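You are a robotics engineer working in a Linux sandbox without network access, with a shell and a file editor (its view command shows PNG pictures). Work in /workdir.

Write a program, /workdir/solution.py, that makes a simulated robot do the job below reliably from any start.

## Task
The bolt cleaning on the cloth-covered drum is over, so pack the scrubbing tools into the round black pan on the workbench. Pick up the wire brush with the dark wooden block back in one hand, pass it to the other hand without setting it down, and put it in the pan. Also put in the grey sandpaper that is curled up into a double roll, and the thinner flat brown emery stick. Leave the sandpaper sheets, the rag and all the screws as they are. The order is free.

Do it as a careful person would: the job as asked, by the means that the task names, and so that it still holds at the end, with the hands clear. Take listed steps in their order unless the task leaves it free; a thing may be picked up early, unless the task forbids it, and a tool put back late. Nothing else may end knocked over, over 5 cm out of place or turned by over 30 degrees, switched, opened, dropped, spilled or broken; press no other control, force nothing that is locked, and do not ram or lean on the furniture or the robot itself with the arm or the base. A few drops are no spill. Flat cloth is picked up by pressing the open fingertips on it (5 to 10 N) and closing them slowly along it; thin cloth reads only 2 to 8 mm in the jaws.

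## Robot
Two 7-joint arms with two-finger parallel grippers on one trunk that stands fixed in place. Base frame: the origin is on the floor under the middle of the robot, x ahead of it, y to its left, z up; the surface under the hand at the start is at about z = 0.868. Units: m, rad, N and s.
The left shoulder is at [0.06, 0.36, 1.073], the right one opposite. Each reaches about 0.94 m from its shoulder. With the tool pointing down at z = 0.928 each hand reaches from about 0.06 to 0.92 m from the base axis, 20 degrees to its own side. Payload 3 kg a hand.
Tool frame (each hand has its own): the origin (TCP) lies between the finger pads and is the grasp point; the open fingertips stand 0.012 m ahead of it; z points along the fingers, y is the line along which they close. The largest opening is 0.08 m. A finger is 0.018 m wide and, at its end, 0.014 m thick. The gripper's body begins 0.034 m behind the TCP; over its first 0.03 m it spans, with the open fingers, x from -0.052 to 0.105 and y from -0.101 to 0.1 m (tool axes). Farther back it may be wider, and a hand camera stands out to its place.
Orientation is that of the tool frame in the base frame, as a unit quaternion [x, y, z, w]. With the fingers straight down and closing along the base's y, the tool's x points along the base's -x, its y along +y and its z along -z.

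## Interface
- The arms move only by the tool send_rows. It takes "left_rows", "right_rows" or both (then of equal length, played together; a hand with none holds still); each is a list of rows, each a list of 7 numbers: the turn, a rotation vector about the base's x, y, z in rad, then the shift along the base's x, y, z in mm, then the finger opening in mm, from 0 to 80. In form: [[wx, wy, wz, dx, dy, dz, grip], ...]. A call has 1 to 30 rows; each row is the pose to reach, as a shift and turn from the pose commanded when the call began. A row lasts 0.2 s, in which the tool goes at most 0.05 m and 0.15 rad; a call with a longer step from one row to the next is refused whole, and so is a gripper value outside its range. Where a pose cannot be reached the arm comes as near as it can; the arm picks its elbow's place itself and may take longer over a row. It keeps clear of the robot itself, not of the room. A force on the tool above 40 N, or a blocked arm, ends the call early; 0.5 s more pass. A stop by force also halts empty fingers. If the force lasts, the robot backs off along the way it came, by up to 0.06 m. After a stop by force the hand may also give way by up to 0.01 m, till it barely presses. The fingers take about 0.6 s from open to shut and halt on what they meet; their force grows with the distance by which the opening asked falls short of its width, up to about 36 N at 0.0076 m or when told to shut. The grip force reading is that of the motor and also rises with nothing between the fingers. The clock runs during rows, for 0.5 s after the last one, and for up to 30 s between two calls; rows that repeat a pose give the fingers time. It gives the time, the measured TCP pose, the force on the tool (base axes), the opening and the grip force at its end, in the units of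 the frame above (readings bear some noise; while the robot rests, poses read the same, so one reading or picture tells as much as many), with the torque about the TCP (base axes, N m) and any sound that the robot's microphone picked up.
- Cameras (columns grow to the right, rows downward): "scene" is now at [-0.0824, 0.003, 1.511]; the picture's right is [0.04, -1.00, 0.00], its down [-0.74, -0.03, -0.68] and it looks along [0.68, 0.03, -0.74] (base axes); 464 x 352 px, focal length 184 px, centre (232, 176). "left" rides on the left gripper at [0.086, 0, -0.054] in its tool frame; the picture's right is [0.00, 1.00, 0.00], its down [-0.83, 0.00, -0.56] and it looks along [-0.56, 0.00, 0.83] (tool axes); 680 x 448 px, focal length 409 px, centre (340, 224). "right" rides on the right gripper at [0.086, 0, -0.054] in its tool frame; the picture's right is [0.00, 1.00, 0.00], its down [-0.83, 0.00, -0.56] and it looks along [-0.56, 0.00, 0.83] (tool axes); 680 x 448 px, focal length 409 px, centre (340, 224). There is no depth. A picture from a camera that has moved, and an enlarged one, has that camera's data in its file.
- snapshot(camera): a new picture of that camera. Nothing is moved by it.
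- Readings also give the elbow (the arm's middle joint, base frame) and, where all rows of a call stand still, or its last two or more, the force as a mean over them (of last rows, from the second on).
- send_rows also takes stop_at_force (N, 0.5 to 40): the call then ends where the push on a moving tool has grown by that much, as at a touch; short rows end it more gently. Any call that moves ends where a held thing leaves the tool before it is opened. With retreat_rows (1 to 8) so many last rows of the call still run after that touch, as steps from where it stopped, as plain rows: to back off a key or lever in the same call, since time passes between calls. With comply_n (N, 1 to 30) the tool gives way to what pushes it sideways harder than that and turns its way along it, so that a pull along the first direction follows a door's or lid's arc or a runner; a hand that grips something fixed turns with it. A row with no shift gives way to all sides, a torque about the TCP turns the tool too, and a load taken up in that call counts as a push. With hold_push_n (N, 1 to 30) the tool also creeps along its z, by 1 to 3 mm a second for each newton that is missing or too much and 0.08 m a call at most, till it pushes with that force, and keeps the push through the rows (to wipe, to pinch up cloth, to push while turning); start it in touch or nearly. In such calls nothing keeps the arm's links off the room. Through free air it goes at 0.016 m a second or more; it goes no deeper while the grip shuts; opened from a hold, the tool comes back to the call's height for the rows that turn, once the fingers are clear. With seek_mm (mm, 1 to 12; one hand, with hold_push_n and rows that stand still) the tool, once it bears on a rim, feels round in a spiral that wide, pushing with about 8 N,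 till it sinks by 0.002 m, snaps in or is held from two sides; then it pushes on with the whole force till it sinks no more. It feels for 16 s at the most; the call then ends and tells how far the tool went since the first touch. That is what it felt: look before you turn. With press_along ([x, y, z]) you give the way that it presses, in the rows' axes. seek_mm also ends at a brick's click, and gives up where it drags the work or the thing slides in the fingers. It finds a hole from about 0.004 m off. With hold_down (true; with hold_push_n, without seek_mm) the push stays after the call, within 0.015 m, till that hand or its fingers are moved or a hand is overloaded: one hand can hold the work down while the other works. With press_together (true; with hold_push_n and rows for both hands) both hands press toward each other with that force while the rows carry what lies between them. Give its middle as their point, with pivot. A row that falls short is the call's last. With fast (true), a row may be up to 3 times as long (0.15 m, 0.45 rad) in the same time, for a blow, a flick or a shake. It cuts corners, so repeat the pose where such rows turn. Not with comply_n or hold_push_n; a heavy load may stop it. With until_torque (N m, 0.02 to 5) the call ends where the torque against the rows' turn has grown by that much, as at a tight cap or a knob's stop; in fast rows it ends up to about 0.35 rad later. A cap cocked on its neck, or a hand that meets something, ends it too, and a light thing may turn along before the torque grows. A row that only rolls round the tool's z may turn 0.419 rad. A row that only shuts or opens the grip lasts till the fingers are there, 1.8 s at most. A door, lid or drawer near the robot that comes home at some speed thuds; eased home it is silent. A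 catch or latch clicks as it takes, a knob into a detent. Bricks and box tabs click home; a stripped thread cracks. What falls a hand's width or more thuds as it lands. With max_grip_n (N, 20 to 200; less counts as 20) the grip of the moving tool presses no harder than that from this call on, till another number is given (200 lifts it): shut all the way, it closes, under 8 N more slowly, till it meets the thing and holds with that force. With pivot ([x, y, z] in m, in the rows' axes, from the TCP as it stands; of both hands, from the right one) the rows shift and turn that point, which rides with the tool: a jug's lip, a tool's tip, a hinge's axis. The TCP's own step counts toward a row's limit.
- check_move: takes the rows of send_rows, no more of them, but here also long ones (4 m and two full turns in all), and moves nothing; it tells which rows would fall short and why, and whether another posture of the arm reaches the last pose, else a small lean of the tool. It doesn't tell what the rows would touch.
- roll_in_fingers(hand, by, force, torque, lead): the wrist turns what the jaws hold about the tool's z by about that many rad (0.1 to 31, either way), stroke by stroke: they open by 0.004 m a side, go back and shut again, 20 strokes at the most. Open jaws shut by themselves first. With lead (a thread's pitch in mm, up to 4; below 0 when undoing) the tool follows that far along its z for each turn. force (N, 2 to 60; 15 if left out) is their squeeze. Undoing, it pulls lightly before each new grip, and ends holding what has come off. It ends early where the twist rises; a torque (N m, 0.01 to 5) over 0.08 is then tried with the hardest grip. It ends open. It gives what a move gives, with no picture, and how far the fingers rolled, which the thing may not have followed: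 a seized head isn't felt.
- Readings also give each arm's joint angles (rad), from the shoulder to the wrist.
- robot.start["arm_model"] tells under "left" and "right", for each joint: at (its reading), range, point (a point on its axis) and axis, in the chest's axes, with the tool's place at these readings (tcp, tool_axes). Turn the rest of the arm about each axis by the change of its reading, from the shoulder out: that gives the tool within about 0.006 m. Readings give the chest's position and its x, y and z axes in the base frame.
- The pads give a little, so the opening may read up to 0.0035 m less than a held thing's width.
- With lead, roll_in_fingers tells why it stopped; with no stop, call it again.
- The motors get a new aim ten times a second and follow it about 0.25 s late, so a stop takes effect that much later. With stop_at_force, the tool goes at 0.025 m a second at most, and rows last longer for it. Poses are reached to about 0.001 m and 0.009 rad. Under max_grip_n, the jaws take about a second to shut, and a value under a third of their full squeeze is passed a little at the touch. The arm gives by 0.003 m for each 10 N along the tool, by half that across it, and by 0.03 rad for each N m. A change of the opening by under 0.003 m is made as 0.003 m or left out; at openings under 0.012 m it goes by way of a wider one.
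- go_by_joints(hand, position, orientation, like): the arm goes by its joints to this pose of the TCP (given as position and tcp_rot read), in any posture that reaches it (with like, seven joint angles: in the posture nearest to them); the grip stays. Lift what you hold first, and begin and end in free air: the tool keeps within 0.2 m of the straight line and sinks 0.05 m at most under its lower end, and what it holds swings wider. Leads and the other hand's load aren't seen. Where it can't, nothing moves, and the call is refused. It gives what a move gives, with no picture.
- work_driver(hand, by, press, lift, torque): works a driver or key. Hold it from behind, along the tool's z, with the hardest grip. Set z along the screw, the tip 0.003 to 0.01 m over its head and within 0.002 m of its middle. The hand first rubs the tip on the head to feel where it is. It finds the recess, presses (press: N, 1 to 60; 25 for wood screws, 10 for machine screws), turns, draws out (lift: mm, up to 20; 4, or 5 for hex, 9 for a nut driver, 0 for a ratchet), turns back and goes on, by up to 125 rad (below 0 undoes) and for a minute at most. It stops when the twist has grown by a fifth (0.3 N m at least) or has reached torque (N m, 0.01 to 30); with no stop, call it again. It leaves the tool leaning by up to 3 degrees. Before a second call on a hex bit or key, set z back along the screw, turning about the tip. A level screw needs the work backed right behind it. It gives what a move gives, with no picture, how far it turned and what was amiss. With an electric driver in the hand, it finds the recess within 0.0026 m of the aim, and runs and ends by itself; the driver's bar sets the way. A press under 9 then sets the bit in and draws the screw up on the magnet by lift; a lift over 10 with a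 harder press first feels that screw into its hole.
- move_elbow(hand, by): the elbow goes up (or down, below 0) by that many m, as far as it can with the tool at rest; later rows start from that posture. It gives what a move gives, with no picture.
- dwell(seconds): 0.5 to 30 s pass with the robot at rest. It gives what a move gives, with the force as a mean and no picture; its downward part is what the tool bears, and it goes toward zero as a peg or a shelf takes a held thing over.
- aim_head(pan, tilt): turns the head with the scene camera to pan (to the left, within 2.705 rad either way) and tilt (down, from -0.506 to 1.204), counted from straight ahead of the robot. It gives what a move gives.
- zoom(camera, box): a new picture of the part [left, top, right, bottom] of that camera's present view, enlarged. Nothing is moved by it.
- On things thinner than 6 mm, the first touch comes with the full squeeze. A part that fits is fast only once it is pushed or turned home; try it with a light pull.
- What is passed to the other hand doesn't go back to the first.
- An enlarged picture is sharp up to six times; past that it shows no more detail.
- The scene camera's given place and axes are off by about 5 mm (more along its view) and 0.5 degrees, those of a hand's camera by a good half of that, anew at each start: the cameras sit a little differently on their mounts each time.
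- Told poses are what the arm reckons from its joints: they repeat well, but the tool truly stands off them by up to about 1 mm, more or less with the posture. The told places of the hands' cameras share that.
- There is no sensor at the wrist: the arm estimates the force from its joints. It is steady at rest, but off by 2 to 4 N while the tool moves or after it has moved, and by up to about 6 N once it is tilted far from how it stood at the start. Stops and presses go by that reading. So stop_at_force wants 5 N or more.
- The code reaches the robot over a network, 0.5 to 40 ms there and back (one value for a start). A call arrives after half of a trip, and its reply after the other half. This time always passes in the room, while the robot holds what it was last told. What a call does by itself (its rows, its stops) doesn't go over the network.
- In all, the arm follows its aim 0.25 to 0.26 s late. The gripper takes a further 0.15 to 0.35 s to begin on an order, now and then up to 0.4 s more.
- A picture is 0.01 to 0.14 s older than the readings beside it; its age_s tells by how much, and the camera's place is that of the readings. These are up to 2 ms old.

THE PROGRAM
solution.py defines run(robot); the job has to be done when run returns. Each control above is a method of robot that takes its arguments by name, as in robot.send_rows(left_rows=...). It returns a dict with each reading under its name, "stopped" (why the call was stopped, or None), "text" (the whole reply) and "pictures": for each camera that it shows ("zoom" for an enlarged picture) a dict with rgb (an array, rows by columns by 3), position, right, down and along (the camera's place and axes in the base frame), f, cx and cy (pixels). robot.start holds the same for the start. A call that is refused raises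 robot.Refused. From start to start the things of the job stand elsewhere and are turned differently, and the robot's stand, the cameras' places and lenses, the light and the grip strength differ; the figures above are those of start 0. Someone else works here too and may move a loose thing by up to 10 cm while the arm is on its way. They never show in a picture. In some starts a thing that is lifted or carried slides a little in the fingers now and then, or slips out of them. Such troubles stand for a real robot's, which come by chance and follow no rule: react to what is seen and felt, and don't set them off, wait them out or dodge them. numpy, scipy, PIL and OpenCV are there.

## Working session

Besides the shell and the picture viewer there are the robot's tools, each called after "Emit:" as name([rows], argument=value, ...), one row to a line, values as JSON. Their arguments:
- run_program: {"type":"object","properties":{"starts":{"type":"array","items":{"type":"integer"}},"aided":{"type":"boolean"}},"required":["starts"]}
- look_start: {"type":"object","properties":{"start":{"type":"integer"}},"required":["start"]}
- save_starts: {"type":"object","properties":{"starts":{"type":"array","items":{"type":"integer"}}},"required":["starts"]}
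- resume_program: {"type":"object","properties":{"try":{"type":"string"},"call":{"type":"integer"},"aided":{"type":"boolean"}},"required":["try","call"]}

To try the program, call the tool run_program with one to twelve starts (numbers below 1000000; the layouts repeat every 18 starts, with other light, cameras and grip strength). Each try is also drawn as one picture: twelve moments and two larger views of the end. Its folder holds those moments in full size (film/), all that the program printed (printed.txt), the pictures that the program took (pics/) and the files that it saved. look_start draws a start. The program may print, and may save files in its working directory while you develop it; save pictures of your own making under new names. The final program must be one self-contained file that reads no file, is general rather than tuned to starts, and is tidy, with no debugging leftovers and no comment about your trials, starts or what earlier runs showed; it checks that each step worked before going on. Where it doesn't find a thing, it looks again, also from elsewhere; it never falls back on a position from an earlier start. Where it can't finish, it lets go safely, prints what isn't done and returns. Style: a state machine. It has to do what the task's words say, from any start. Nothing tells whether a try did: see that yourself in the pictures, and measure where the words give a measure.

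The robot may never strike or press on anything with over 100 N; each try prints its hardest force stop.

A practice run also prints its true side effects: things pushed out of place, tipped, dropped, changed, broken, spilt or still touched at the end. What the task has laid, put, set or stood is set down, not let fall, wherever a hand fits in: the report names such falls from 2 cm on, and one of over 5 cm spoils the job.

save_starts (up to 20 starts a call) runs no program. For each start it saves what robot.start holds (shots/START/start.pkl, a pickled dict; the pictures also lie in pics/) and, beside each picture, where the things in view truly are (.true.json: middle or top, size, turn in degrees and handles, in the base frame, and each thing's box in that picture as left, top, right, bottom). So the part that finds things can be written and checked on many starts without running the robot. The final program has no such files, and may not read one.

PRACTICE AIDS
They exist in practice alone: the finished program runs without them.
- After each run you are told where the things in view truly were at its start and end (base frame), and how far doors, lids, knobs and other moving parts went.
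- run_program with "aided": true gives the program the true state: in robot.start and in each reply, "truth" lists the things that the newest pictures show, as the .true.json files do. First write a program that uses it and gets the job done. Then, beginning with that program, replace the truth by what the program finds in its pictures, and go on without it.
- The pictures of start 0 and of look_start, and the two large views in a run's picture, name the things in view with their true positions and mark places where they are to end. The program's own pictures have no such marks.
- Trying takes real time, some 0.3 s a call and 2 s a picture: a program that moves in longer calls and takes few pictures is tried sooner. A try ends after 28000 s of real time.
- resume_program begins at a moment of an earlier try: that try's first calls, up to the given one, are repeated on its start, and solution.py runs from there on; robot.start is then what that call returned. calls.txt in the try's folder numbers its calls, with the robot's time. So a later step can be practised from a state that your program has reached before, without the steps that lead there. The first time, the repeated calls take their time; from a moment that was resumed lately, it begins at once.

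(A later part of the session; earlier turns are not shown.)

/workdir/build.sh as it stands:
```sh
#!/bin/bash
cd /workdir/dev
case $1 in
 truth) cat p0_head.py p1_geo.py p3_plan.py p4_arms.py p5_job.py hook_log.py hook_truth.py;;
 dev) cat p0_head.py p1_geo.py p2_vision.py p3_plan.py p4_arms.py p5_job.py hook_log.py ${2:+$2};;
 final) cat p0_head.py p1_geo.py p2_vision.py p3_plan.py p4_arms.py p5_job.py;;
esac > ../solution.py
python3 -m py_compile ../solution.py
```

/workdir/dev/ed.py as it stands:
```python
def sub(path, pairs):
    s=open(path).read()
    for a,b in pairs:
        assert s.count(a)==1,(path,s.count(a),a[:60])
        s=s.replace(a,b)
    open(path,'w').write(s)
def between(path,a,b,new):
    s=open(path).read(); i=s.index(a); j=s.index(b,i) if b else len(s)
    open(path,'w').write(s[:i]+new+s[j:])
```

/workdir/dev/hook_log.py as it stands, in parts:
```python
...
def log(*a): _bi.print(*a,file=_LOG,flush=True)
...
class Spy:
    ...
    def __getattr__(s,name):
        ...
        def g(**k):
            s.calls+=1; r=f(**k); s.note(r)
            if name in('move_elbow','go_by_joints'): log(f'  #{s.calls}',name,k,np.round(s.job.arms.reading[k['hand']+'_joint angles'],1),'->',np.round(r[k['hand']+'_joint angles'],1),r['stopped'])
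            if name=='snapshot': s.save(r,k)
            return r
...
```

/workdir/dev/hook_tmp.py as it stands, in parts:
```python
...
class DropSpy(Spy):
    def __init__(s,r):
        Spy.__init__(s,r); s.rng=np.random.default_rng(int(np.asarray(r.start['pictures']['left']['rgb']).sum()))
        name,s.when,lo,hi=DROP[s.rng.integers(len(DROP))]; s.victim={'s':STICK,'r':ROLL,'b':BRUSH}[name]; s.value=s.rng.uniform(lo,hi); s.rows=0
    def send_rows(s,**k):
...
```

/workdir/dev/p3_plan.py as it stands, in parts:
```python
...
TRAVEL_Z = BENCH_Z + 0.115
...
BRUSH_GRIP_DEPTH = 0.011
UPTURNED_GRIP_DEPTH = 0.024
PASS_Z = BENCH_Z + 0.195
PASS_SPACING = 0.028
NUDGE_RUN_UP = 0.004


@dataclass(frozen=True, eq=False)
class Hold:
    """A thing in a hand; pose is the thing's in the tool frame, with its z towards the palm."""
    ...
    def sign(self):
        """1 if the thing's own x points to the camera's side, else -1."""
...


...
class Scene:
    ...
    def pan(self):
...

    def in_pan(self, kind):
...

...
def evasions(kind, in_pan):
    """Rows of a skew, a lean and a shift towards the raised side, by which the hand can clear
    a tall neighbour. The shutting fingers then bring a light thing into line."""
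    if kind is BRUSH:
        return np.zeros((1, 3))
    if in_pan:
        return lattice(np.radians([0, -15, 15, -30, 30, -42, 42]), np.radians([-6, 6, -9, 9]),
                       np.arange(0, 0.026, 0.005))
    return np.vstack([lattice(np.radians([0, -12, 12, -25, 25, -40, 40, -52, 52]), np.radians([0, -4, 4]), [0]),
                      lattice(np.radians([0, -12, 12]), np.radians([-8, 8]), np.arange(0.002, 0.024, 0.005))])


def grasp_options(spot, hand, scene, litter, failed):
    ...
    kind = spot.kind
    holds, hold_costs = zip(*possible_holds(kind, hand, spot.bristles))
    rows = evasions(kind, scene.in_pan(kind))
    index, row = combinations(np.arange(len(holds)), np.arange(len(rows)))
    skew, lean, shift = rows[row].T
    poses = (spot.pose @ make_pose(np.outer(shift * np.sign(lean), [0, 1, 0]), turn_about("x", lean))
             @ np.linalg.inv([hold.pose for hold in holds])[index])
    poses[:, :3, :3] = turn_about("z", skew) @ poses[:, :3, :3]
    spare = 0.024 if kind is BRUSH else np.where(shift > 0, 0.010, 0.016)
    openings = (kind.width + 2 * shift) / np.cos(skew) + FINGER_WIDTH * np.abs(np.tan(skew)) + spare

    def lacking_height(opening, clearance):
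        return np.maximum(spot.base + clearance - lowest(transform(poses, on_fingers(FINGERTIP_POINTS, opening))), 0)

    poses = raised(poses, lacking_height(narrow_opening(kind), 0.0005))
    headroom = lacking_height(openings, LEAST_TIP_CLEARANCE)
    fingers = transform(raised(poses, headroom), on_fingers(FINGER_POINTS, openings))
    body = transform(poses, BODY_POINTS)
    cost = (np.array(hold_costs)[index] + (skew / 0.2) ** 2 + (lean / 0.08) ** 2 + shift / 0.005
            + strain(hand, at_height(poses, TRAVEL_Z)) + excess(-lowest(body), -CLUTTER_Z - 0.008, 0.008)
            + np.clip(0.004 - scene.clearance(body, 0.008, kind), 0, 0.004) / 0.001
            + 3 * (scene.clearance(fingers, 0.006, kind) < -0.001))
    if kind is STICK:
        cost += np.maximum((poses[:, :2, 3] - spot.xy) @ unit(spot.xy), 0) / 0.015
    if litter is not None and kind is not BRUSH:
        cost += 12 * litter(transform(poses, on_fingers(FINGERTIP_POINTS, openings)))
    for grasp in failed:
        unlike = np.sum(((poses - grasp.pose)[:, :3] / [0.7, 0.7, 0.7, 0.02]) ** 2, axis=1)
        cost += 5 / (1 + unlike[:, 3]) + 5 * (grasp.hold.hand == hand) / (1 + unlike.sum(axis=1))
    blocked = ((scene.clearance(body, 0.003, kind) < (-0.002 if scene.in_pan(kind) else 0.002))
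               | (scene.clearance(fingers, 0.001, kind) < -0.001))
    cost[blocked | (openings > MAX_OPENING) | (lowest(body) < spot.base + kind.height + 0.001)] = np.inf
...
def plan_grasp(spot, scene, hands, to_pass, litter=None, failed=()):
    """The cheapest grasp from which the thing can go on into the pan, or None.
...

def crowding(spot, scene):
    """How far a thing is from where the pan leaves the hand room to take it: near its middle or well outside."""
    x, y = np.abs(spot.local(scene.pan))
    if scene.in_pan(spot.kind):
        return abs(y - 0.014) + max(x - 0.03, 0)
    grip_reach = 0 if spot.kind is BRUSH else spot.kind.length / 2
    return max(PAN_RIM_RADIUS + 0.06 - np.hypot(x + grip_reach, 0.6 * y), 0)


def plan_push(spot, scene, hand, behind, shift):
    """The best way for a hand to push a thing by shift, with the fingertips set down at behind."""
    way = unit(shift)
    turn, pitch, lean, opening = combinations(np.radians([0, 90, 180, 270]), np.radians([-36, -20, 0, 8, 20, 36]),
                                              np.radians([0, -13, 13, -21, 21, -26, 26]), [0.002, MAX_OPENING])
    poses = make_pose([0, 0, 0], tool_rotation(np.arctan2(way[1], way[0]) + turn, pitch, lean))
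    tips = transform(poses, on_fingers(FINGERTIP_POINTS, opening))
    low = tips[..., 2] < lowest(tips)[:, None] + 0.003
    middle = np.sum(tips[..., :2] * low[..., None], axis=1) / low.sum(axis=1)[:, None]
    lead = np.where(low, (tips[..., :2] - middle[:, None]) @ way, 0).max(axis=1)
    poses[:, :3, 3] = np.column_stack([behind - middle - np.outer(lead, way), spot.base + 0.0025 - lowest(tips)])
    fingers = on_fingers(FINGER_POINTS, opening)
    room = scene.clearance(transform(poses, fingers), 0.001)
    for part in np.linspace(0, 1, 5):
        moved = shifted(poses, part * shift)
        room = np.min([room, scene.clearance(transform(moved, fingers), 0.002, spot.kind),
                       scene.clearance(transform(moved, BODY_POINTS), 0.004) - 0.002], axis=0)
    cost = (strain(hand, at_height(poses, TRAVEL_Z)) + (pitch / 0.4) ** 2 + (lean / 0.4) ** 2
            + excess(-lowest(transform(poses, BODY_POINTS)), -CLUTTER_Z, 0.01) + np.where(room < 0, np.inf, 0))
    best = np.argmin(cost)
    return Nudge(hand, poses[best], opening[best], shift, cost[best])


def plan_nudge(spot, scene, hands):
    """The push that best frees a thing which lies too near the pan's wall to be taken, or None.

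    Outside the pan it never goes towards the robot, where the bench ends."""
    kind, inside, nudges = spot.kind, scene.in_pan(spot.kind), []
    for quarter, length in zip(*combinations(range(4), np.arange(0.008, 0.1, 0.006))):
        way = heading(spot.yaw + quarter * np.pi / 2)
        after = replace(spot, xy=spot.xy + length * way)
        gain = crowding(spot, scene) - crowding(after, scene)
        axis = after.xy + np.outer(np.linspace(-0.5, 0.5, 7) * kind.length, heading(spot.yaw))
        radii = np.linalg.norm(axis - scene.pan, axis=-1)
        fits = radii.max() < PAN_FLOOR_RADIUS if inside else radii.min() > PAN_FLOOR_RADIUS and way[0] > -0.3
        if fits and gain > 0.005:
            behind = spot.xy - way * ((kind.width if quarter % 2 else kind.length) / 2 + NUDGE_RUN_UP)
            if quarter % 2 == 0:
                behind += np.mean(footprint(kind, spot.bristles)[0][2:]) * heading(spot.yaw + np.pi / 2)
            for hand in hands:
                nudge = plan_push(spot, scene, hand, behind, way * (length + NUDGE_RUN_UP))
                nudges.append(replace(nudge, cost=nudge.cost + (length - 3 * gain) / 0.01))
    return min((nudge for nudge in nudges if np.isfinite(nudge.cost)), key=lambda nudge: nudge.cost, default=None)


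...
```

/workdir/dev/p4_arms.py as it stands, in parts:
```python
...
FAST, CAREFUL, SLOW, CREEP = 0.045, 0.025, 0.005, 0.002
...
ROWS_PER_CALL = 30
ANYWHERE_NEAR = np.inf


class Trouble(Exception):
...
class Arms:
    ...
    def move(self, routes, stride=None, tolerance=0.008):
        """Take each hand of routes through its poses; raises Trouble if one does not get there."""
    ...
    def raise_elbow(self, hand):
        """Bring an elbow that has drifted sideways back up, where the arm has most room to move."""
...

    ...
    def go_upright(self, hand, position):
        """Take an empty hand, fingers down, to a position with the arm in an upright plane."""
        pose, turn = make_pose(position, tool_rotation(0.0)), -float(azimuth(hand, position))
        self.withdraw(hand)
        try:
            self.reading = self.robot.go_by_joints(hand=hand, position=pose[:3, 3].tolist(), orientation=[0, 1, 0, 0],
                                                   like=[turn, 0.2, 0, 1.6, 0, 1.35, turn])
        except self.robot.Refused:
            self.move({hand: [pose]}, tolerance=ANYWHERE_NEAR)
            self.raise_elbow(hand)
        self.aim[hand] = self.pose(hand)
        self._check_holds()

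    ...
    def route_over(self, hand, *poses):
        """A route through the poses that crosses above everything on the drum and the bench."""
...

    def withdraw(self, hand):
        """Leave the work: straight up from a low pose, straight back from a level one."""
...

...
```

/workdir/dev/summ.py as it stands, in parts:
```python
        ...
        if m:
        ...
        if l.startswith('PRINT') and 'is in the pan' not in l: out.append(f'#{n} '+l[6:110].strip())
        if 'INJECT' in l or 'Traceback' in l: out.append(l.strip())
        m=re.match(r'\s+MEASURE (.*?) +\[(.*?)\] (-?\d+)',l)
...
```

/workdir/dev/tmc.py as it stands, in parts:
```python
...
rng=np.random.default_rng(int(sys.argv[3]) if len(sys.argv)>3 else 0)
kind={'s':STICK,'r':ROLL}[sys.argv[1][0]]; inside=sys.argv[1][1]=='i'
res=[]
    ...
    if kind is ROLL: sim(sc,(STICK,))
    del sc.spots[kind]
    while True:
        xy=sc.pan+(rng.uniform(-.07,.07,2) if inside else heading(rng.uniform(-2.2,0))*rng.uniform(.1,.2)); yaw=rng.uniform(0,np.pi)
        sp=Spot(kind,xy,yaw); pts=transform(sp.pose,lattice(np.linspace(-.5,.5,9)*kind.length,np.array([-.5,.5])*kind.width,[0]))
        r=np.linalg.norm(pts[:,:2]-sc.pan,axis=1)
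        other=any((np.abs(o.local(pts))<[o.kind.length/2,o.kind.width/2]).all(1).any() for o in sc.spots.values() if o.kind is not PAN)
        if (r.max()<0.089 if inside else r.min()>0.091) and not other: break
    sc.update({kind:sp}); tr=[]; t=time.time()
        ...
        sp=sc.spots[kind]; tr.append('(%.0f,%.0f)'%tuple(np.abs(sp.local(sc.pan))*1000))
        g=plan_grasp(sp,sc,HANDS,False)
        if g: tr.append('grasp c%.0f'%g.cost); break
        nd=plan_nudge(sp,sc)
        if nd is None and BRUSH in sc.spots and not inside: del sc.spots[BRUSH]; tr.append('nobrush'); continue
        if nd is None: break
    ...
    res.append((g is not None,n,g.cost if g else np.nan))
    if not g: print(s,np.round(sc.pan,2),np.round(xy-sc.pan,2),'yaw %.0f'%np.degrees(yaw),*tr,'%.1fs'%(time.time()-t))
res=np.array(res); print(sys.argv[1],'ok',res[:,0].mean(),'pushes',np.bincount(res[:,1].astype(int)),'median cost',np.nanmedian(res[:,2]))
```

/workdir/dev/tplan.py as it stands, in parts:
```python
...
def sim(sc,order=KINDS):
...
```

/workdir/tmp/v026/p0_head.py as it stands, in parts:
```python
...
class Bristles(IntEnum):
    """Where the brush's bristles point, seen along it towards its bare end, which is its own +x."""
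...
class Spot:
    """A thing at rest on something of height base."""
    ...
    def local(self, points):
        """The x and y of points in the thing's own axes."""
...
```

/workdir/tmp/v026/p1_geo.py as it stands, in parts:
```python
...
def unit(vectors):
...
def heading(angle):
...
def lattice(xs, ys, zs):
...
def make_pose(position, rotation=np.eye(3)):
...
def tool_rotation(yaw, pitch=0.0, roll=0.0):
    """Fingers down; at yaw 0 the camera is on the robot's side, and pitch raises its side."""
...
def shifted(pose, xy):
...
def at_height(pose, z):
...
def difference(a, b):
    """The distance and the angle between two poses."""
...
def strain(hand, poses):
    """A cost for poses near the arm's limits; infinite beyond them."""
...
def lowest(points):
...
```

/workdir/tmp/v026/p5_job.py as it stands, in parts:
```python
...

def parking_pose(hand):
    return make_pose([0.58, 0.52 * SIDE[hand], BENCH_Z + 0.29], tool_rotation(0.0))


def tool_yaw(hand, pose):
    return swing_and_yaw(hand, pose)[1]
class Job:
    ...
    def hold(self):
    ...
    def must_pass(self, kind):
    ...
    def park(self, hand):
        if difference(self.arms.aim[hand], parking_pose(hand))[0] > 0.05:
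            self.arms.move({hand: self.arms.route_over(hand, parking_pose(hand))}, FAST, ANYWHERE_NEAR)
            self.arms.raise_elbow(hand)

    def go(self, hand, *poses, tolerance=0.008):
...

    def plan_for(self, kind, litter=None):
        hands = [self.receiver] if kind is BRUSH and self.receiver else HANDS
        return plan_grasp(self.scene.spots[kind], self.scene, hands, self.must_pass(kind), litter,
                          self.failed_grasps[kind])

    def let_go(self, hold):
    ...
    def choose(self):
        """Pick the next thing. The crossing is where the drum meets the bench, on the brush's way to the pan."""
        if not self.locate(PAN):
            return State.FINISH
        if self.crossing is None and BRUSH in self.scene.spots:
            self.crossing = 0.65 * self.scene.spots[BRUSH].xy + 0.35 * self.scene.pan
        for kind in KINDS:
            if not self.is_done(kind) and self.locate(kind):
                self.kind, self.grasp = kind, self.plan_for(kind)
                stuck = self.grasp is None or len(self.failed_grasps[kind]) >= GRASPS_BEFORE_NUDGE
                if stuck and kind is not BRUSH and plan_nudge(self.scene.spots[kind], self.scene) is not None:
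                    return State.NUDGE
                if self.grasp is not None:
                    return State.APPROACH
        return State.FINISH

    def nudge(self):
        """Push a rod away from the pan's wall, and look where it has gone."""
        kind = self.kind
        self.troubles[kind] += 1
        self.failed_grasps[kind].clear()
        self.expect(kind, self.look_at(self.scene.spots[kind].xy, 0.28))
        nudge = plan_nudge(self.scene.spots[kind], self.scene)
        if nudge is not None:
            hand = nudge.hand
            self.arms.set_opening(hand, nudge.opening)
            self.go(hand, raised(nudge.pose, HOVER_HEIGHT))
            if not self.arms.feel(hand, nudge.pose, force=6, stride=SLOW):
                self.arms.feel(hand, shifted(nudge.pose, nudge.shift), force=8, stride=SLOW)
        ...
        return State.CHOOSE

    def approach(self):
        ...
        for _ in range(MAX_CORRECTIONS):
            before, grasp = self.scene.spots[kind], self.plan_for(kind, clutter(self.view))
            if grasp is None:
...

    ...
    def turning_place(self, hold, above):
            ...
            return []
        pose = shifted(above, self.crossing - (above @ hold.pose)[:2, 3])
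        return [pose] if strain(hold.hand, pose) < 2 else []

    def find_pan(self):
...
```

```bash
cd /workdir && python3 - <<'E'
import sys; sys.path.insert(0,'dev')
from ed import *
sub('dev/p4_arms.py',[
('''        self.withdraw(hand)
        try:''','''        if self.aim[hand][2, 3] < FREE_AIR_Z - 0.005:
            self.move({hand: [at_height(self.aim[hand], FREE_AIR_Z)]}, CAREFUL, ANYWHERE_NEAR)
        try:'''),
("ANYWHERE_NEAR = np.inf\n","ANYWHERE_NEAR = np.inf\nFREE_AIR_Z = TRAVEL_Z + 0.05\n"),
])
sub('dev/p5_job.py',[
("ANYWHERE_NEAR = np.inf\n","PARKING_X, PARKING_Z = 0.68, BENCH_Z + 0.29\n"),
('''def parking_pose(hand):
    return make_pose([0.58, 0.52 * SIDE[hand], BENCH_Z + 0.29], tool_rotation(0.0))


''',''),
('''        if difference(self.arms.aim[hand], parking_pose(hand))[0] > 0.05:
            self.arms.move({hand: self.arms.route_over(hand, parking_pose(hand))}, FAST, ANYWHERE_NEAR)
            self.arms.raise_elbow(hand)
''','''        """Take a hand just past the outermost thing on its side; farther out the room may not be free."""
        outermost = max((SIDE[hand] * xy[1] for xy in self.last_places.values()), default=0)
        position = np.array([PARKING_X, SIDE[hand] * np.clip(outermost + 0.28, 0.38, 0.56), PARKING_Z])
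        if np.linalg.norm(self.arms.aim[hand][:3, 3] - position) > 0.07:
            self.arms.go_upright(hand, position)
'''),
('''    def plan_for(self, kind, litter=None):
        hands = [self.receiver] if kind is BRUSH and self.receiver else HANDS
        return plan_grasp(self.scene.spots[kind], self.scene, hands, self.must_pass(kind), litter,
                          self.failed_grasps[kind])
''','''    def hands_for(self, kind):
        """Once passed, the brush does not go back to the first hand."""
        return [self.receiver] if kind is BRUSH and self.receiver else HANDS

    def grasp_for(self, kind, litter=None):
        return plan_grasp(self.scene.spots[kind], self.scene, self.hands_for(kind), self.must_pass(kind), litter,
                          self.failed_grasps[kind])

    def nudge_for(self, kind):
        return plan_nudge(self.scene.spots[kind], self.scene, self.hands_for(kind))
'''),
('''        """Pick the next thing. The crossing is where the drum meets the bench, on the brush's way to the pan."""
''','''        """Pick the next thing, and free it first if it lies where no hand can take it."""
        for hand in filter(self.arms.is_wound, HANDS):
            self.park(hand)
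'''),
("            self.crossing = 0.65 * self.scene.spots[BRUSH].xy + 0.35 * self.scene.pan\n","            self.crossing = plan_crossing(self.scene)\n"),
("self.kind, self.grasp = kind, self.plan_for(kind)","self.kind, self.grasp = kind, self.grasp_for(kind)"),
("if stuck and kind is not BRUSH and plan_nudge(self.scene.spots[kind], self.scene) is not None:","if stuck and self.nudge_for(kind) is not None:"),
('"""Push a rod away','"""Push the thing away'),
("        nudge = plan_nudge(self.scene.spots[kind], self.scene)\n","        nudge = self.nudge_for(kind)\n"),
("self.plan_for(kind, clutter","self.grasp_for(kind, clutter"),
('''        pose = shifted(above, self.crossing - (above @ hold.pose)[:2, 3])
        return [pose] if strain(hold.hand, pose) < 2 else []
''','''        poses = (shifted(above, self.crossing - [back, 0] - (above @ hold.pose)[:2, 3]) for back in (0, 0.03, 0.06))
        return [pose for pose in poses if strain(hold.hand, pose) < 2][:1]
'''),
])
sub('dev/p3_plan.py',[
('''@dataclass(frozen=True, eq=False)
class Meeting:''','''def plan_crossing(scene):
    """Where things are to cross from the drum to the bench: on the far side of the brush's way to the pan,
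    well clear of the corner in which the bench's edge meets the drum."""
    brush = scene.spots[BRUSH].xy
    way = scene.pan - brush
    across = unit(np.array([way[1], -way[0]]))
    return brush + 0.35 * way + 0.05 * across * np.sign(across @ brush)


@dataclass(frozen=True, eq=False)
class Meeting:'''),
("    kind, inside, nudges = spot.kind, scene.in_pan(spot.kind), []\n","    kind, inside, nudges = spot.kind, scene.in_pan(spot.kind), []\n    if inside and kind is BRUSH:\n        return None\n"),
])
sub('dev/tmc.py',[("{'s':STICK,'r':ROLL}","{'s':STICK,'r':ROLL,'b':BRUSH}"),
("    del sc.spots[kind]\n","    if kind is BRUSH: sim(sc,(STICK,ROLL))\n    del sc.spots[kind]; hands=['left'] if kind is BRUSH else HANDS\n"),
("sp=Spot(kind,xy,yaw)","sp=Spot(kind,xy,yaw,bristles=Bristles(rng.choice([1,-1,2,2,-2]) if kind is BRUSH else 0))"),
("r.min()>0.091","r.min()>(0.1 if kind is BRUSH else 0.091)"),
("plan_grasp(sp,sc,HANDS,False)","plan_grasp(sp,sc,hands,False)"),("plan_nudge(sp,sc)","plan_nudge(sp,sc,hands)"),("BRUSH in sc.spots and not inside","kind is not BRUSH and BRUSH in sc.spots and not inside")])
E
cat dev/tplan.py | head -50; python3 dev/tmc.py bo 60
```

```text
import json,time,sys
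exec(''.join(open(f'/workdir/dev/{n}.py').read() for n in ('p0_head','p1_geo','p3_plan')))
NAMES={ROLL:'curled sandpaper roll',STICK:'rolled emery stick',BRUSH:'wire brush',PAN:'black drain pan'}
def load(s):
    T={}
    for c in ['scene','left','right']:
        for t in json.load(open(f'/workdir/shots/{s}/pics/000_{c}.true.json'))['things']: T[t['name']]=t
    sc=Scene(); sc.update({k:Spot(k,np.array(T[n]['centre'][:2]),np.radians(T[n]['yaw']),CLOTH_Z,Bristles(-1 if k is BRUSH else 0)) for k,n in NAMES.items()}); return sc
def sim(sc,order=KINDS):
    out=[];tot=0
    for k in order:
        g=plan_grasp(sc.spots[k],sc,HANDS,k is BRUSH)
        if g is None: out.append(f'{k.name[:5]} NONE'); continue
        h=g.hold; rel=np.linalg.inv(sc.spots[k].pose)@g.pose
        skew=np.degrees(wrap(np.arctan2(rel[1,1],rel[0,1])-np.pi/2,np.pi))
        s=f'{h.hand[0]} a{h.sign*h.along*1000:+.0f} p{np.degrees(h.pitch):.0f} sk{skew:.0f} l{np.degrees(np.arcsin(g.pose[2,1])):.0f}'.replace('-0','0')
        if k is BRUSH: h,_=plan_receiving(h,sc,{})
        del sc.spots[k]
        pl=plan_placing(h,sc,g.pose if k is not BRUSH else make_pose([0.6,0,1],tool_rotation(0.))); T=pl.pose@h.pose
        s+=f' turn{turning_cost(h.hand,g.pose,pl.pose)*1.5:.1f} fall{(T[2,3]-PAN_FLOOR_Z-k.height/2)*1000:.0f} c{g.cost:.0f}'; tot+=g.cost
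        sc.spots[k]=Spot(k,T[:2,3],np.arctan2(T[1,0],T[0,0]),PAN_FLOOR_Z,h.bristles)
        out.append(s)
    return tot,' | '.join(out)
if __name__=='__main__':
    for s in range(18):
        t=time.time(); a=sim(load(s),(STICK,ROLL,BRUSH)); t=time.time()-t; print(s,a[1],'%.0f vs %.0f'%(a[0],sim(load(s),(ROLL,STICK,BRUSH))[0]),f'{t:.1f}s')
15 [0.81 0.22] [ 0.18 -0.08] yaw 109 (130,140) 0.7s
13 [0.75 0.12] [ 0.1  -0.16] yaw 147 (176,80) 0.0s
0 [0.78 0.18] [ 0.15 -0.05] yaw 54 (50,146) 0.8s
8 [ 0.77 -0.03] [ 0.12 -0.11] yaw 69 (65,148) 0.4s
17 [0.8  0.01] [ 0.17 -0.01] yaw 117 (83,147) 0.7s
12 [0.88 0.06] [ 0.01 -0.15] yaw 160 (58,137) 0.4s
6 [0.82 0.11] [ 0.   -0.17] yaw 36 (94,138) 0.4s
13 [0.75 0.12] [ 0.05 -0.15] yaw 179 (51,154) 0.9s
10 [0.71 0.14] [ 0.09 -0.15] yaw 75 (124,129) 0.9s
13 [0.75 0.12] [ 0.16 -0.11] yaw 21 (105,162) 0.8s
13 [0.75 0.12] [ 0.19 -0.03] yaw 3 (193,40) 0.0s
15 [0.81 0.22] [ 0.2  -0.01] yaw 27 (171,95) 0.0s
17 [0.8  0.01] [ 0.18 -0.04] yaw 86 (32,179) 0.8s
4 [0.76 0.08] [ 0.17 -0.08] yaw 48 (57,184) 0.8s
9 [0.82 0.03] [ 0.07 -0.18] yaw 7 (42,189) 0.7s
6 [0.82 0.11] [ 0.06 -0.19] yaw 101 (195,24) 0.0s
4 [0.76 0.08] [-0.02 -0.19] yaw 41 (136,131) 0.3s
2 [0.61 0.22] [-0.04 -0.13] yaw 164 (4,141) 0.6s
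0 [0.78 0.18] [-0.   -0.17] yaw 170 (25,168) 0.6s
1 [0.84 0.11] [ 0.17 -0.05] yaw 120 (129,127) 0.9s
9 [0.82 0.03] [-0.04 -0.13] yaw 164 (3,140) 0.8s
9 [0.82 0.03] [-0.07 -0.13] yaw 134 (49,142) 0.4s
5 [0.68 0.21] [-0.06 -0.13] yaw 157 (5,139) 0.3s
8 [ 0.77 -0.03] [ 0.1  -0.11] yaw 29 (37,145) 0.8s
12 [0.88 0.06] [-0.04 -0.19] yaw 144 (76,181) 0.4s
2 [0.61 0.22] [ 0.06 -0.18] yaw 16 (5,188) 0.7s
14 [0.76 0.1 ] [ 0.16 -0.08] yaw 58 (17,179) 0.7s
10 [0.71 0.14] [ 0.16 -0.1 ] yaw 25 (100,156) 0.8s
7 [0.78 0.19] [ 0.18 -0.08] yaw 152 (197,19) 0.0s
0 [0.78 0.18] [ 0.2  -0.01] yaw 91 (11,197) 0.8s
9 [0.82 0.03] [-0.07 -0.18] yaw 123 (114,156) 0.5s
6 [0.82 0.11] [ 0.18 -0.08] yaw 63 (12,199) 0.6s
14 [0.76 0.1 ] [ 0.08 -0.17] yaw 15 (31,187) 0.8s
12 [0.88 0.06] [ 0.02 -0.19] yaw 36 (98,168) 0.3s
5 [0.68 0.21] [ 0.14 -0.07] yaw 40 (62,143) 0.5s
11 [0.79 0.14] [ 0.05 -0.19] yaw 166 (92,177) 0.5s
1 [0.84 0.11] [ 0.11 -0.13] yaw 25 (40,165) 0.5s
3 [0.71 0.23] [ 0.15 -0.11] yaw 62 (24,189) 0.3s
16 [0.81 0.06] [-0.04 -0.19] yaw 19 (103,169) 0.2s
8 [ 0.77 -0.03] [ 0.07 -0.12] yaw 7 (54,132) 0.5s
3 [0.71 0.23] [ 0.18 -0.03] yaw 32 (133,125) 0.5s
9 [0.82 0.03] [-0.04 -0.19] yaw 17 (90,172) 0.3s
0 [0.78 0.18] [ 0.02 -0.2 ] yaw 48 (136,146) 0.0s
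14 [0.76 0.1 ] [-0.04 -0.15] yaw 173 (19,158) 0.4s
12 [0.88 0.06] [ 0.17 -0.09] yaw 114 (148,117) 0.0s
9 [0.82 0.03] [ 0.14 -0.05] yaw 86 (40,143) 0.5s
12 [0.88 0.06] [ 0.14 -0.07] yaw 34 (78,141) 0.5s
7 [0.78 0.19] [ 0.08 -0.16] yaw 39 (36,178) 0.3s
bo ok 0.2 pushes [60] median cost 4.370020999680725
```

```bash
cd /workdir && python3 - <<'E'
import sys; sys.path.insert(0,'dev')
from ed import *
sub('dev/p3_plan.py',[("UPTURNED_GRIP_DEPTH = 0.024","UPTURNED_GRIP_DEPTH = 0.0145"),
("    poses[:, :3, 3] = np.column_stack([behind - middle - np.outer(lead, way), spot.base + 0.0025 - lowest(tips)])\n",
 "    tip_z = spot.base + max(0.0025, spot.kind.height - 0.025)\n    poses[:, :3, 3] = np.column_stack([behind - middle - np.outer(lead, way), tip_z - lowest(tips)])\n")])
sub('dev/tmc.py',[("'yaw %.0f'%np.degrees(yaw),*tr","'yaw %.0f'%np.degrees(yaw),int(sp.bristles),*tr"),("heading(rng.uniform(-2.2,0))","heading(rng.uniform(-2.5,-0.5 if kind is BRUSH else 0))")])
E
python3 dev/tmc.py bo 60; cat tmp/tvis.out; pgrep -f tvis.py || python3 dev/tvis_rep.py
```

```text
15 [0.81 0.22] [ 0.12 -0.15] yaw 109 -2 (179,68) 0.0s
0 [0.78 0.18] [ 0.11 -0.11] yaw 54 1 (22,153) push o80 (22,203) 0.7s
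8 [ 0.77 -0.03] [ 0.06 -0.13] yaw 24 2 (3,139) 0.4s
12 [0.88 0.06] [-0.13 -0.13] yaw 142 -1 (17,182) push o2 (81,182) push o80 (125,182) 0.4s
4 [0.76 0.08] [-0.01 -0.18] yaw 42 1 (123,131) push o80 (123,181) 0.2s
13 [0.75 0.12] [ 0.06 -0.18] yaw 79 2 (168,95) 0.0s
17 [0.8  0.01] [ 0.09 -0.15] yaw 168 2 (117,125) 0.5s
15 [0.81 0.22] [ 0.14 -0.14] yaw 172 1 (159,118) 0.0s
6 [0.82 0.11] [ 0.16 -0.1 ] yaw 148 1 (189,1) 0.0s
17 [0.8  0.01] [ 0.02 -0.14] yaw 168 -1 (52,135) push o80 (144,135) 0.5s
12 [0.88 0.06] [ 0.08 -0.14] yaw 5 1 (70,146) 0.5s
11 [0.79 0.14] [-0.01 -0.2 ] yaw 101 -1 (190,51) 0.0s
1 [0.84 0.11] [ 0.09 -0.17] yaw 23 1 (15,194) 0.5s
15 [0.81 0.22] [ 0.15 -0.09] yaw 56 2 (9,177) push o80 (107,177) 0.9s
17 [0.8  0.01] [ 0.13 -0.13] yaw 92 -1 (136,130) 0.5s
11 [0.79 0.14] [-0.08 -0.12] yaw 164 2 (43,133) push o2 (55,133) push o2 (147,133) 0.8s
9 [0.82 0.03] [-0.11 -0.11] yaw 134 -2 (3,150) push o2 (101,150) push o80 (139,150) 0.4s
5 [0.68 0.21] [-0.1 -0.1] yaw 157 -1 (49,131) 0.0s
8 [ 0.77 -0.03] [ 0.05 -0.14] yaw 29 -1 (26,147) 0.3s
14 [0.76 0.1 ] [ 0.11 -0.14] yaw 58 2 (64,168) 0.2s
7 [0.78 0.19] [ 0.13 -0.15] yaw 152 2 (185,71) 0.0s
0 [0.78 0.18] [ 0.17 -0.1 ] yaw 91 2 (104,168) push o2 (118,168) push o80 (132,168) 1.0s
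6 [0.82 0.11] [ 0.13 -0.15] yaw 63 2 (79,184) 0.2s
5 [0.68 0.21] [ 0.09 -0.12] yaw 40 2 (8,155) push o2 (8,253) push o2 (8,273) 0.8s
1 [0.84 0.11] [ 0.04 -0.16] yaw 25 1 (30,167) 0.3s
6 [0.82 0.11] [ 0.02 -0.14] yaw 7 -1 (2,143) push o80 (96,143) 0.9s
12 [0.88 0.06] [ 0.11 -0.15] yaw 114 -2 (185,40) 0.0s
7 [0.78 0.19] [ 0.04 -0.19] yaw 77 -1 (181,83) 0.0s
bo ok 0.5333333333333333 pushes [49  6  5] median cost 4.051572059144272Traceback (most recent call last):
  File "/workdir/dev/tvis_rep.py", line 2, in <module>
    R=pickle.load(open('/workdir/tmp/tvis.pkl','rb')); np.set_printoptions(precision=2,suppress=True,linewidth=200)
AttributeError: Can't get attribute 'Bristles' on <module '__main__' from '/workdir/dev/tvis_rep.py'>
```

```bash
cd /workdir && sed -i '1a class Bristles(int): pass' dev/tvis_rep.py && python3 dev/tvis_rep.py | cut -c1-190; python3 dev/tplan.py > tmp/plan_before.txt; python3 - <<'E'
import sys; sys.path.insert(0,'dev')
from ed import *
sub('dev/p3_plan.py',[
("        return np.zeros((1, 3))\n","        return lattice(np.radians([0, -14, 14]), np.radians([0, -10, 10]), [0])\n"),
("a tall neighbour. The shutting fingers then bring a light thing into line.","a tall neighbour or reach farther. The shutting fingers then bring the thing into line."),
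("spare = 0.024 if kind is BRUSH","spare = 0.0228 if kind is BRUSH"),
("    if kind is STICK:\n        cost +=","    if kind is BRUSH:\n        cost += 6 * ((skew != 0) | (lean != 0))\n    elif kind is STICK:\n        cost +="),
("NUDGE_RUN_UP = 0.004\n","NUDGE_RUN_UP = 0.004\nEASY_REACH = 0.77\n"),
])
between('dev/p3_plan.py','def crowding','def plan_push','''def awkwardness(spot, scene, hands):
    """How far a thing is from where a hand can take it: near the pan's middle, or well outside and in easy reach."""
    x, y = np.abs(spot.local(scene.pan))
    if scene.in_pan(spot.kind):
        return abs(y - 0.014) + max(x - 0.03, 0)
    from_pan = np.hypot(x if spot.kind is BRUSH else x + spot.kind.length / 2, 0.6 * y)
    from_shoulder = min(np.linalg.norm(spot.xy - SHOULDER[hand][:2]) for hand in hands)
    return max(PAN_RIM_RADIUS + 0.06 - from_pan, 0) + max(from_shoulder - EASY_REACH, 0)


''')
sub('dev/p3_plan.py',[
("gain = crowding(spot, scene) - crowding(after, scene)","gain = awkwardness(spot, scene, hands) - awkwardness(after, scene, hands)"),
('''which lies too near the pan's wall to be taken, or None.

    Outside the pan it never goes towards the robot, where the bench ends."""''','''which lies where it cannot be taken, or None.

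    The bench ends on the robot's side of the pan, so nothing is pushed on that way."""'''),
("        fits = radii.max() < PAN_FLOOR_RADIUS if inside else radii.min() > PAN_FLOOR_RADIUS and way[0] > -0.3\n",
 "        on_top = way[0] > -0.3 or after.xy[0] > scene.pan[0] - 0.05\n        beside = radii.min() > PAN_FLOOR_RADIUS + kind.width - STICK.width\n        fits = radii.max() < PAN_FLOOR_RADIUS if inside else beside and on_top\n"),
])
E
python3 dev/tplan.py > tmp/plan_after.txt & python3 dev/tmc.py bo 60; wait; diff <(sed 's/ [0-9.]*s$//' tmp/plan_before.txt) <(sed 's/ [0-9.]*s$//' tmp/plan_after.txt); tail -3 tmp/plan_after.txt;  python3 dev/tmc.py so 60 | tail -8; python3 dev/tmc.py ro 60 | tail -8
```

```text
== roll 104 time 0.14 score [0.66 0.7  0.73 0.79] err mean [ 0.02  0.09 -0.95] sd [2.18 1.33 1.11] max [8.14 3.02 3.2 ]
 miss 0 []
 low 011_start18/v12_INSPECT_l [ 0.66  1.    1.58  0.57 -1.58  0.    0.77  0.13]
 low 011_start103/v07_INSPECT_l [ 0.68  1.   -4.9  -0.64  1.23  0.    0.77  0.16]
 low 011_start101/v07_INSPECT_l [ 0.7   1.   -0.94 -1.56  1.82  0.    0.77  0.1 ]
 low 011_start26/v07_INSPECT_r [ 0.71  1.   -1.43 -1.27  1.43  0.    0.79 -0.07]
 FP  s222/v00_START_r [   0.5     1.   -429.89   70.64   71.74    0.      0.68   -0.53]
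 FP  s213/v00_START_r [   0.48    1.   -329.37  212.85   38.26    0.      0.69   -0.41]
 FP  s211/v00_START_r [   0.47    1.    286.55 -306.98   37.87    0.      0.59   -0.53]
 FP  011_start103/v02_SURVEY_r [   0.45    1.    300.81 -307.42   36.86    0.      0.6    -0.54]
 FP  s238/v00_START_r [   0.45    1.   -351.2   140.39   36.64    0.      0.6    -0.53]
== stick 164 time 0.11 score [0.7  0.85 0.92 0.96] err mean [ 0.06  0.81 -0.13] sd [2.28 1.97 0.54] max [7.66 7.65 1.43]
 miss 0 []
 low 011_start102/v19_INSPECT_l [ 0.7   1.    3.38  4.13 -0.82  0.    0.86  0.02]
 low 011_start103/v19_INSPECT_l [ 0.82  1.   -2.62  2.93 -0.73  0.    0.74  0.07]
 low 011_start17/v19_INSPECT_l [ 0.84  1.    0.04  3.74  0.29  0.    0.78 -0.03]
 low s237/v00_START_l [ 0.84  1.   -0.15  4.77 -0.77  0.    0.79 -0.  ]
== brush 97 time 0.83 score [0.49 0.53 0.59 0.67] err mean [ 0.69  0.23 -0.22] sd [3.12 1.59 0.65] max [8.56 4.33 1.94]
 miss 1 [('s209/v00_START_r', np.float64(0.5))]
 low s10/v00_START_r [ 0.49  1.   -4.91 -0.35 -0.24 -1.    0.69 -0.2 ]
 low s219/v00_START_r [ 0.5   1.    1.81  3.08 -1.94 -1.    0.87 -0.07]
 low 011_start102/v02_SURVEY_r [ 0.54  1.   -5.8  -0.02 -0.41 -1.    0.74 -0.23]
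 low s4/v00_START_l [ 0.54  1.    0.13  0.77 -0.62 -1.    0.67 -0.21]
 FP  s233/v00_START_l [   0.58    1.   -269.41  431.58 -179.45   -2.      0.53    0.08]
 FP  s3/v00_START_r [   0.54    0.83 -272.86  253.34  175.95   -2.      0.5    -0.1 ]
 FP  s209/v00_START_r [  0.53   1.    -5.51  -2.05 178.8   -2.     0.76  -0.18]
 FP  s201/v00_START_r [   0.49    0.87 -218.47  239.66   -5.17   -2.      0.55   -0.07]
 FP  s219/v00_START_l [ 0.47  1.   -4.01 27.21  0.27 -2.    0.85 -0.05]
== pan 87 time 0.02 score [0.62 0.76 0.8  0.87] err mean [0.27 0.11 9.7 ] sd [ 2.16  2.38 61.57] max [ 9.88  7.76 88.  ]
 miss 0 []
 low s207/v00_START_l [ 0.62  1.   -0.39  0.94 23.    0.    0.82  0.03]
 low s12/v00_START_l [ 0.72  1.    0.82  0.93 53.    0.    0.88  0.06]
 low s235/v00_START_l [  0.77   1.    -0.22  -1.23 -85.     0.     0.84   0.11]
 low 011_start103/v12_INSPECT_l [ 0.78  0.92  2.82 -0.7  73.    0.    0.75  0.12]
 FP  s4/v00_START_l [  0.06   1.    77.96 -46.83 -40.     0.     0.85   0.1 ]
15 [0.81 0.22] [ 0.12 -0.15] yaw 109 -2 (179,68) 0.0s
0 [0.78 0.18] [ 0.11 -0.11] yaw 54 1 (22,153) 0.3s
8 [ 0.77 -0.03] [ 0.06 -0.13] yaw 24 2 (3,139) 0.3s
13 [0.75 0.12] [ 0.06 -0.18] yaw 79 2 (168,95) 0.0s
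17 [0.8  0.01] [ 0.09 -0.15] yaw 168 2 (117,125) 0.2s
15 [0.81 0.22] [ 0.14 -0.14] yaw 172 1 (159,118) 0.1s
6 [0.82 0.11] [ 0.16 -0.1 ] yaw 148 1 (189,1) 0.1s
17 [0.8  0.01] [ 0.02 -0.14] yaw 168 -1 (52,135) 0.4s
12 [0.88 0.06] [ 0.08 -0.14] yaw 5 1 (70,146) 0.3s
1 [0.84 0.11] [ 0.09 -0.17] yaw 23 1 (15,194) 0.4s
15 [0.81 0.22] [ 0.15 -0.09] yaw 56 2 (9,177) push o80 (101,177) 0.6s
17 [0.8  0.01] [ 0.13 -0.13] yaw 92 -1 (136,130) 0.0s
5 [0.68 0.21] [-0.1 -0.1] yaw 157 -1 (49,131) 0.0s
8 [ 0.77 -0.03] [ 0.05 -0.14] yaw 29 -1 (26,147) 0.3s
14 [0.76 0.1 ] [ 0.11 -0.14] yaw 58 2 (64,168) 0.5s
7 [0.78 0.19] [ 0.13 -0.15] yaw 152 2 (185,71) 0.2s
0 [0.78 0.18] [ 0.17 -0.1 ] yaw 91 2 (104,168) push o2 (118,168) push o80 (132,168) 0.5s
6 [0.82 0.11] [ 0.13 -0.15] yaw 63 2 (79,184) 0.5s
1 [0.84 0.11] [ 0.04 -0.16] yaw 25 1 (30,167) 0.4s
12 [0.88 0.06] [ 0.11 -0.15] yaw 114 -2 (185,40) 0.0s
bo ok 0.6666666666666666 pushes [58  1  1] median cost 5.235161416302262
12c12
< 11 l a-15 p4 sk0 l4 turn0.4 fall4 c4 | l a+0 p0 sk0 l0 turn1.5 fall4 c5 | r a+14 p0 sk0 l0 turn2.5 fall1 c1 10 vs 10
---
> 11 l a-15 p4 sk0 l4 turn0.4 fall4 c4 | l a+0 p0 sk0 l0 turn1.5 fall4 c5 | r a-14 p0 sk0 l0 turn0.5 fall1 c1 10 vs 10
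15 l a+0 p0 sk0 l-4 turn0.5 fall4 c3 | l a+0 p0 sk0 l0 turn0.2 fall4 c4 | r a-14 p0 sk0 l0 turn0.6 fall1 c1 9 vs 9 2.9s
16 l a-30 p15 sk-12 l4 turn0.4 fall7 c7 | l a-15 p0 sk0 l0 turn0.2 fall10 c7 | r a+14 p0 sk0 l0 turn0.6 fall1 c1 15 vs 15 2.5s
17 r a-15 p8 sk0 l4 turn0.6 fall10 c7 | r a+30 p0 sk0 l0 turn0.8 fall9 c9 | r a+16 p0 sk0 l0 turn3.7 fall1 c2 18 vs 18 2.2s
16 [0.81 0.06] [ 0.15 -0.05] yaw 89 0 (51,155) nobrush (51,155) 2.3s
14 [0.76 0.1 ] [ 0.18 -0.02] yaw 87 0 (6,180) push o80 (74,180) nobrush (74,180) 3.7s
9 [0.82 0.03] [ 0.18 -0.  ] yaw 87 0 (5,178) nobrush (5,178) 3.2s
14 [0.76 0.1 ] [ 0.16 -0.09] yaw 58 0 (6,180) push o80 (74,180) nobrush (74,180) 3.0s
12 [0.88 0.06] [ 0.11 -0.06] yaw 65 0 (9,122) nobrush (9,122) 2.5s
0 [0.78 0.18] [ 0.13 -0.05] yaw 176 0 (135,46) nobrush (135,46) 0.8s
17 [0.8  0.01] [ 0.15 -0.01] yaw 136 0 (114,98) nobrush (114,98) 1.7s
so ok 0.7166666666666667 pushes [42 16  2] median cost 9.871109588716548
8 [ 0.77 -0.03] [ 0.17 -0.11] yaw 106 0 (149,130) nobrush (149,130) 1.1s
16 [0.81 0.06] [ 0.15 -0.05] yaw 89 0 (51,155) nobrush (51,155) 2.0s
14 [0.76 0.1 ] [ 0.18 -0.02] yaw 87 0 (6,180) push o80 (62,180) nobrush (62,180) 3.3s
9 [0.82 0.03] [ 0.18 -0.  ] yaw 87 0 (5,178) nobrush (5,178) 2.9s
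14 [0.76 0.1 ] [ 0.16 -0.09] yaw 58 0 (6,180) push o80 (62,180) nobrush (62,180) 3.0s
12 [0.88 0.06] [ 0.11 -0.06] yaw 65 0 (9,122) nobrush (9,122) 2.3s
0 [0.78 0.18] [ 0.15 -0.01] yaw 136 0 (114,98) nobrush (114,98) 0.8s
ro ok 0.6666666666666666 pushes [39 19  2] median cost 14.225972651985881
```

```bash
cd /workdir && python3 - <<'E'
import sys; sys.path.insert(0,'dev')
from ed import *
sub('dev/hook_log.py',[("log(f'  #{s.calls}',name,k,np.round(s.job.arms.reading[k['hand']+'_joint angles'],1),'->',np.round(r[k['hand']+'_joint angles'],1),r['stopped'])",
"log(f'  #{s.calls} t{r[\"time\"]:.1f}',name,k['hand'],np.round(k.get('position',0),2),np.round(s.job.arms.reading[k['hand']+'_joint angles'],2).tolist(),'->',np.round(r[k['hand']+'_joint angles'],2).tolist(),r['stopped'],[l for l in r['text'].split('\\n') if not l.startswith(('left','right','time','chest','head'))])")])
sub('dev/summ.py',[("if 'INJECT' in l or","if 'leant' in l or 'INJECT' in l or")])
E
./build.sh dev
```

```text
(no output)
```

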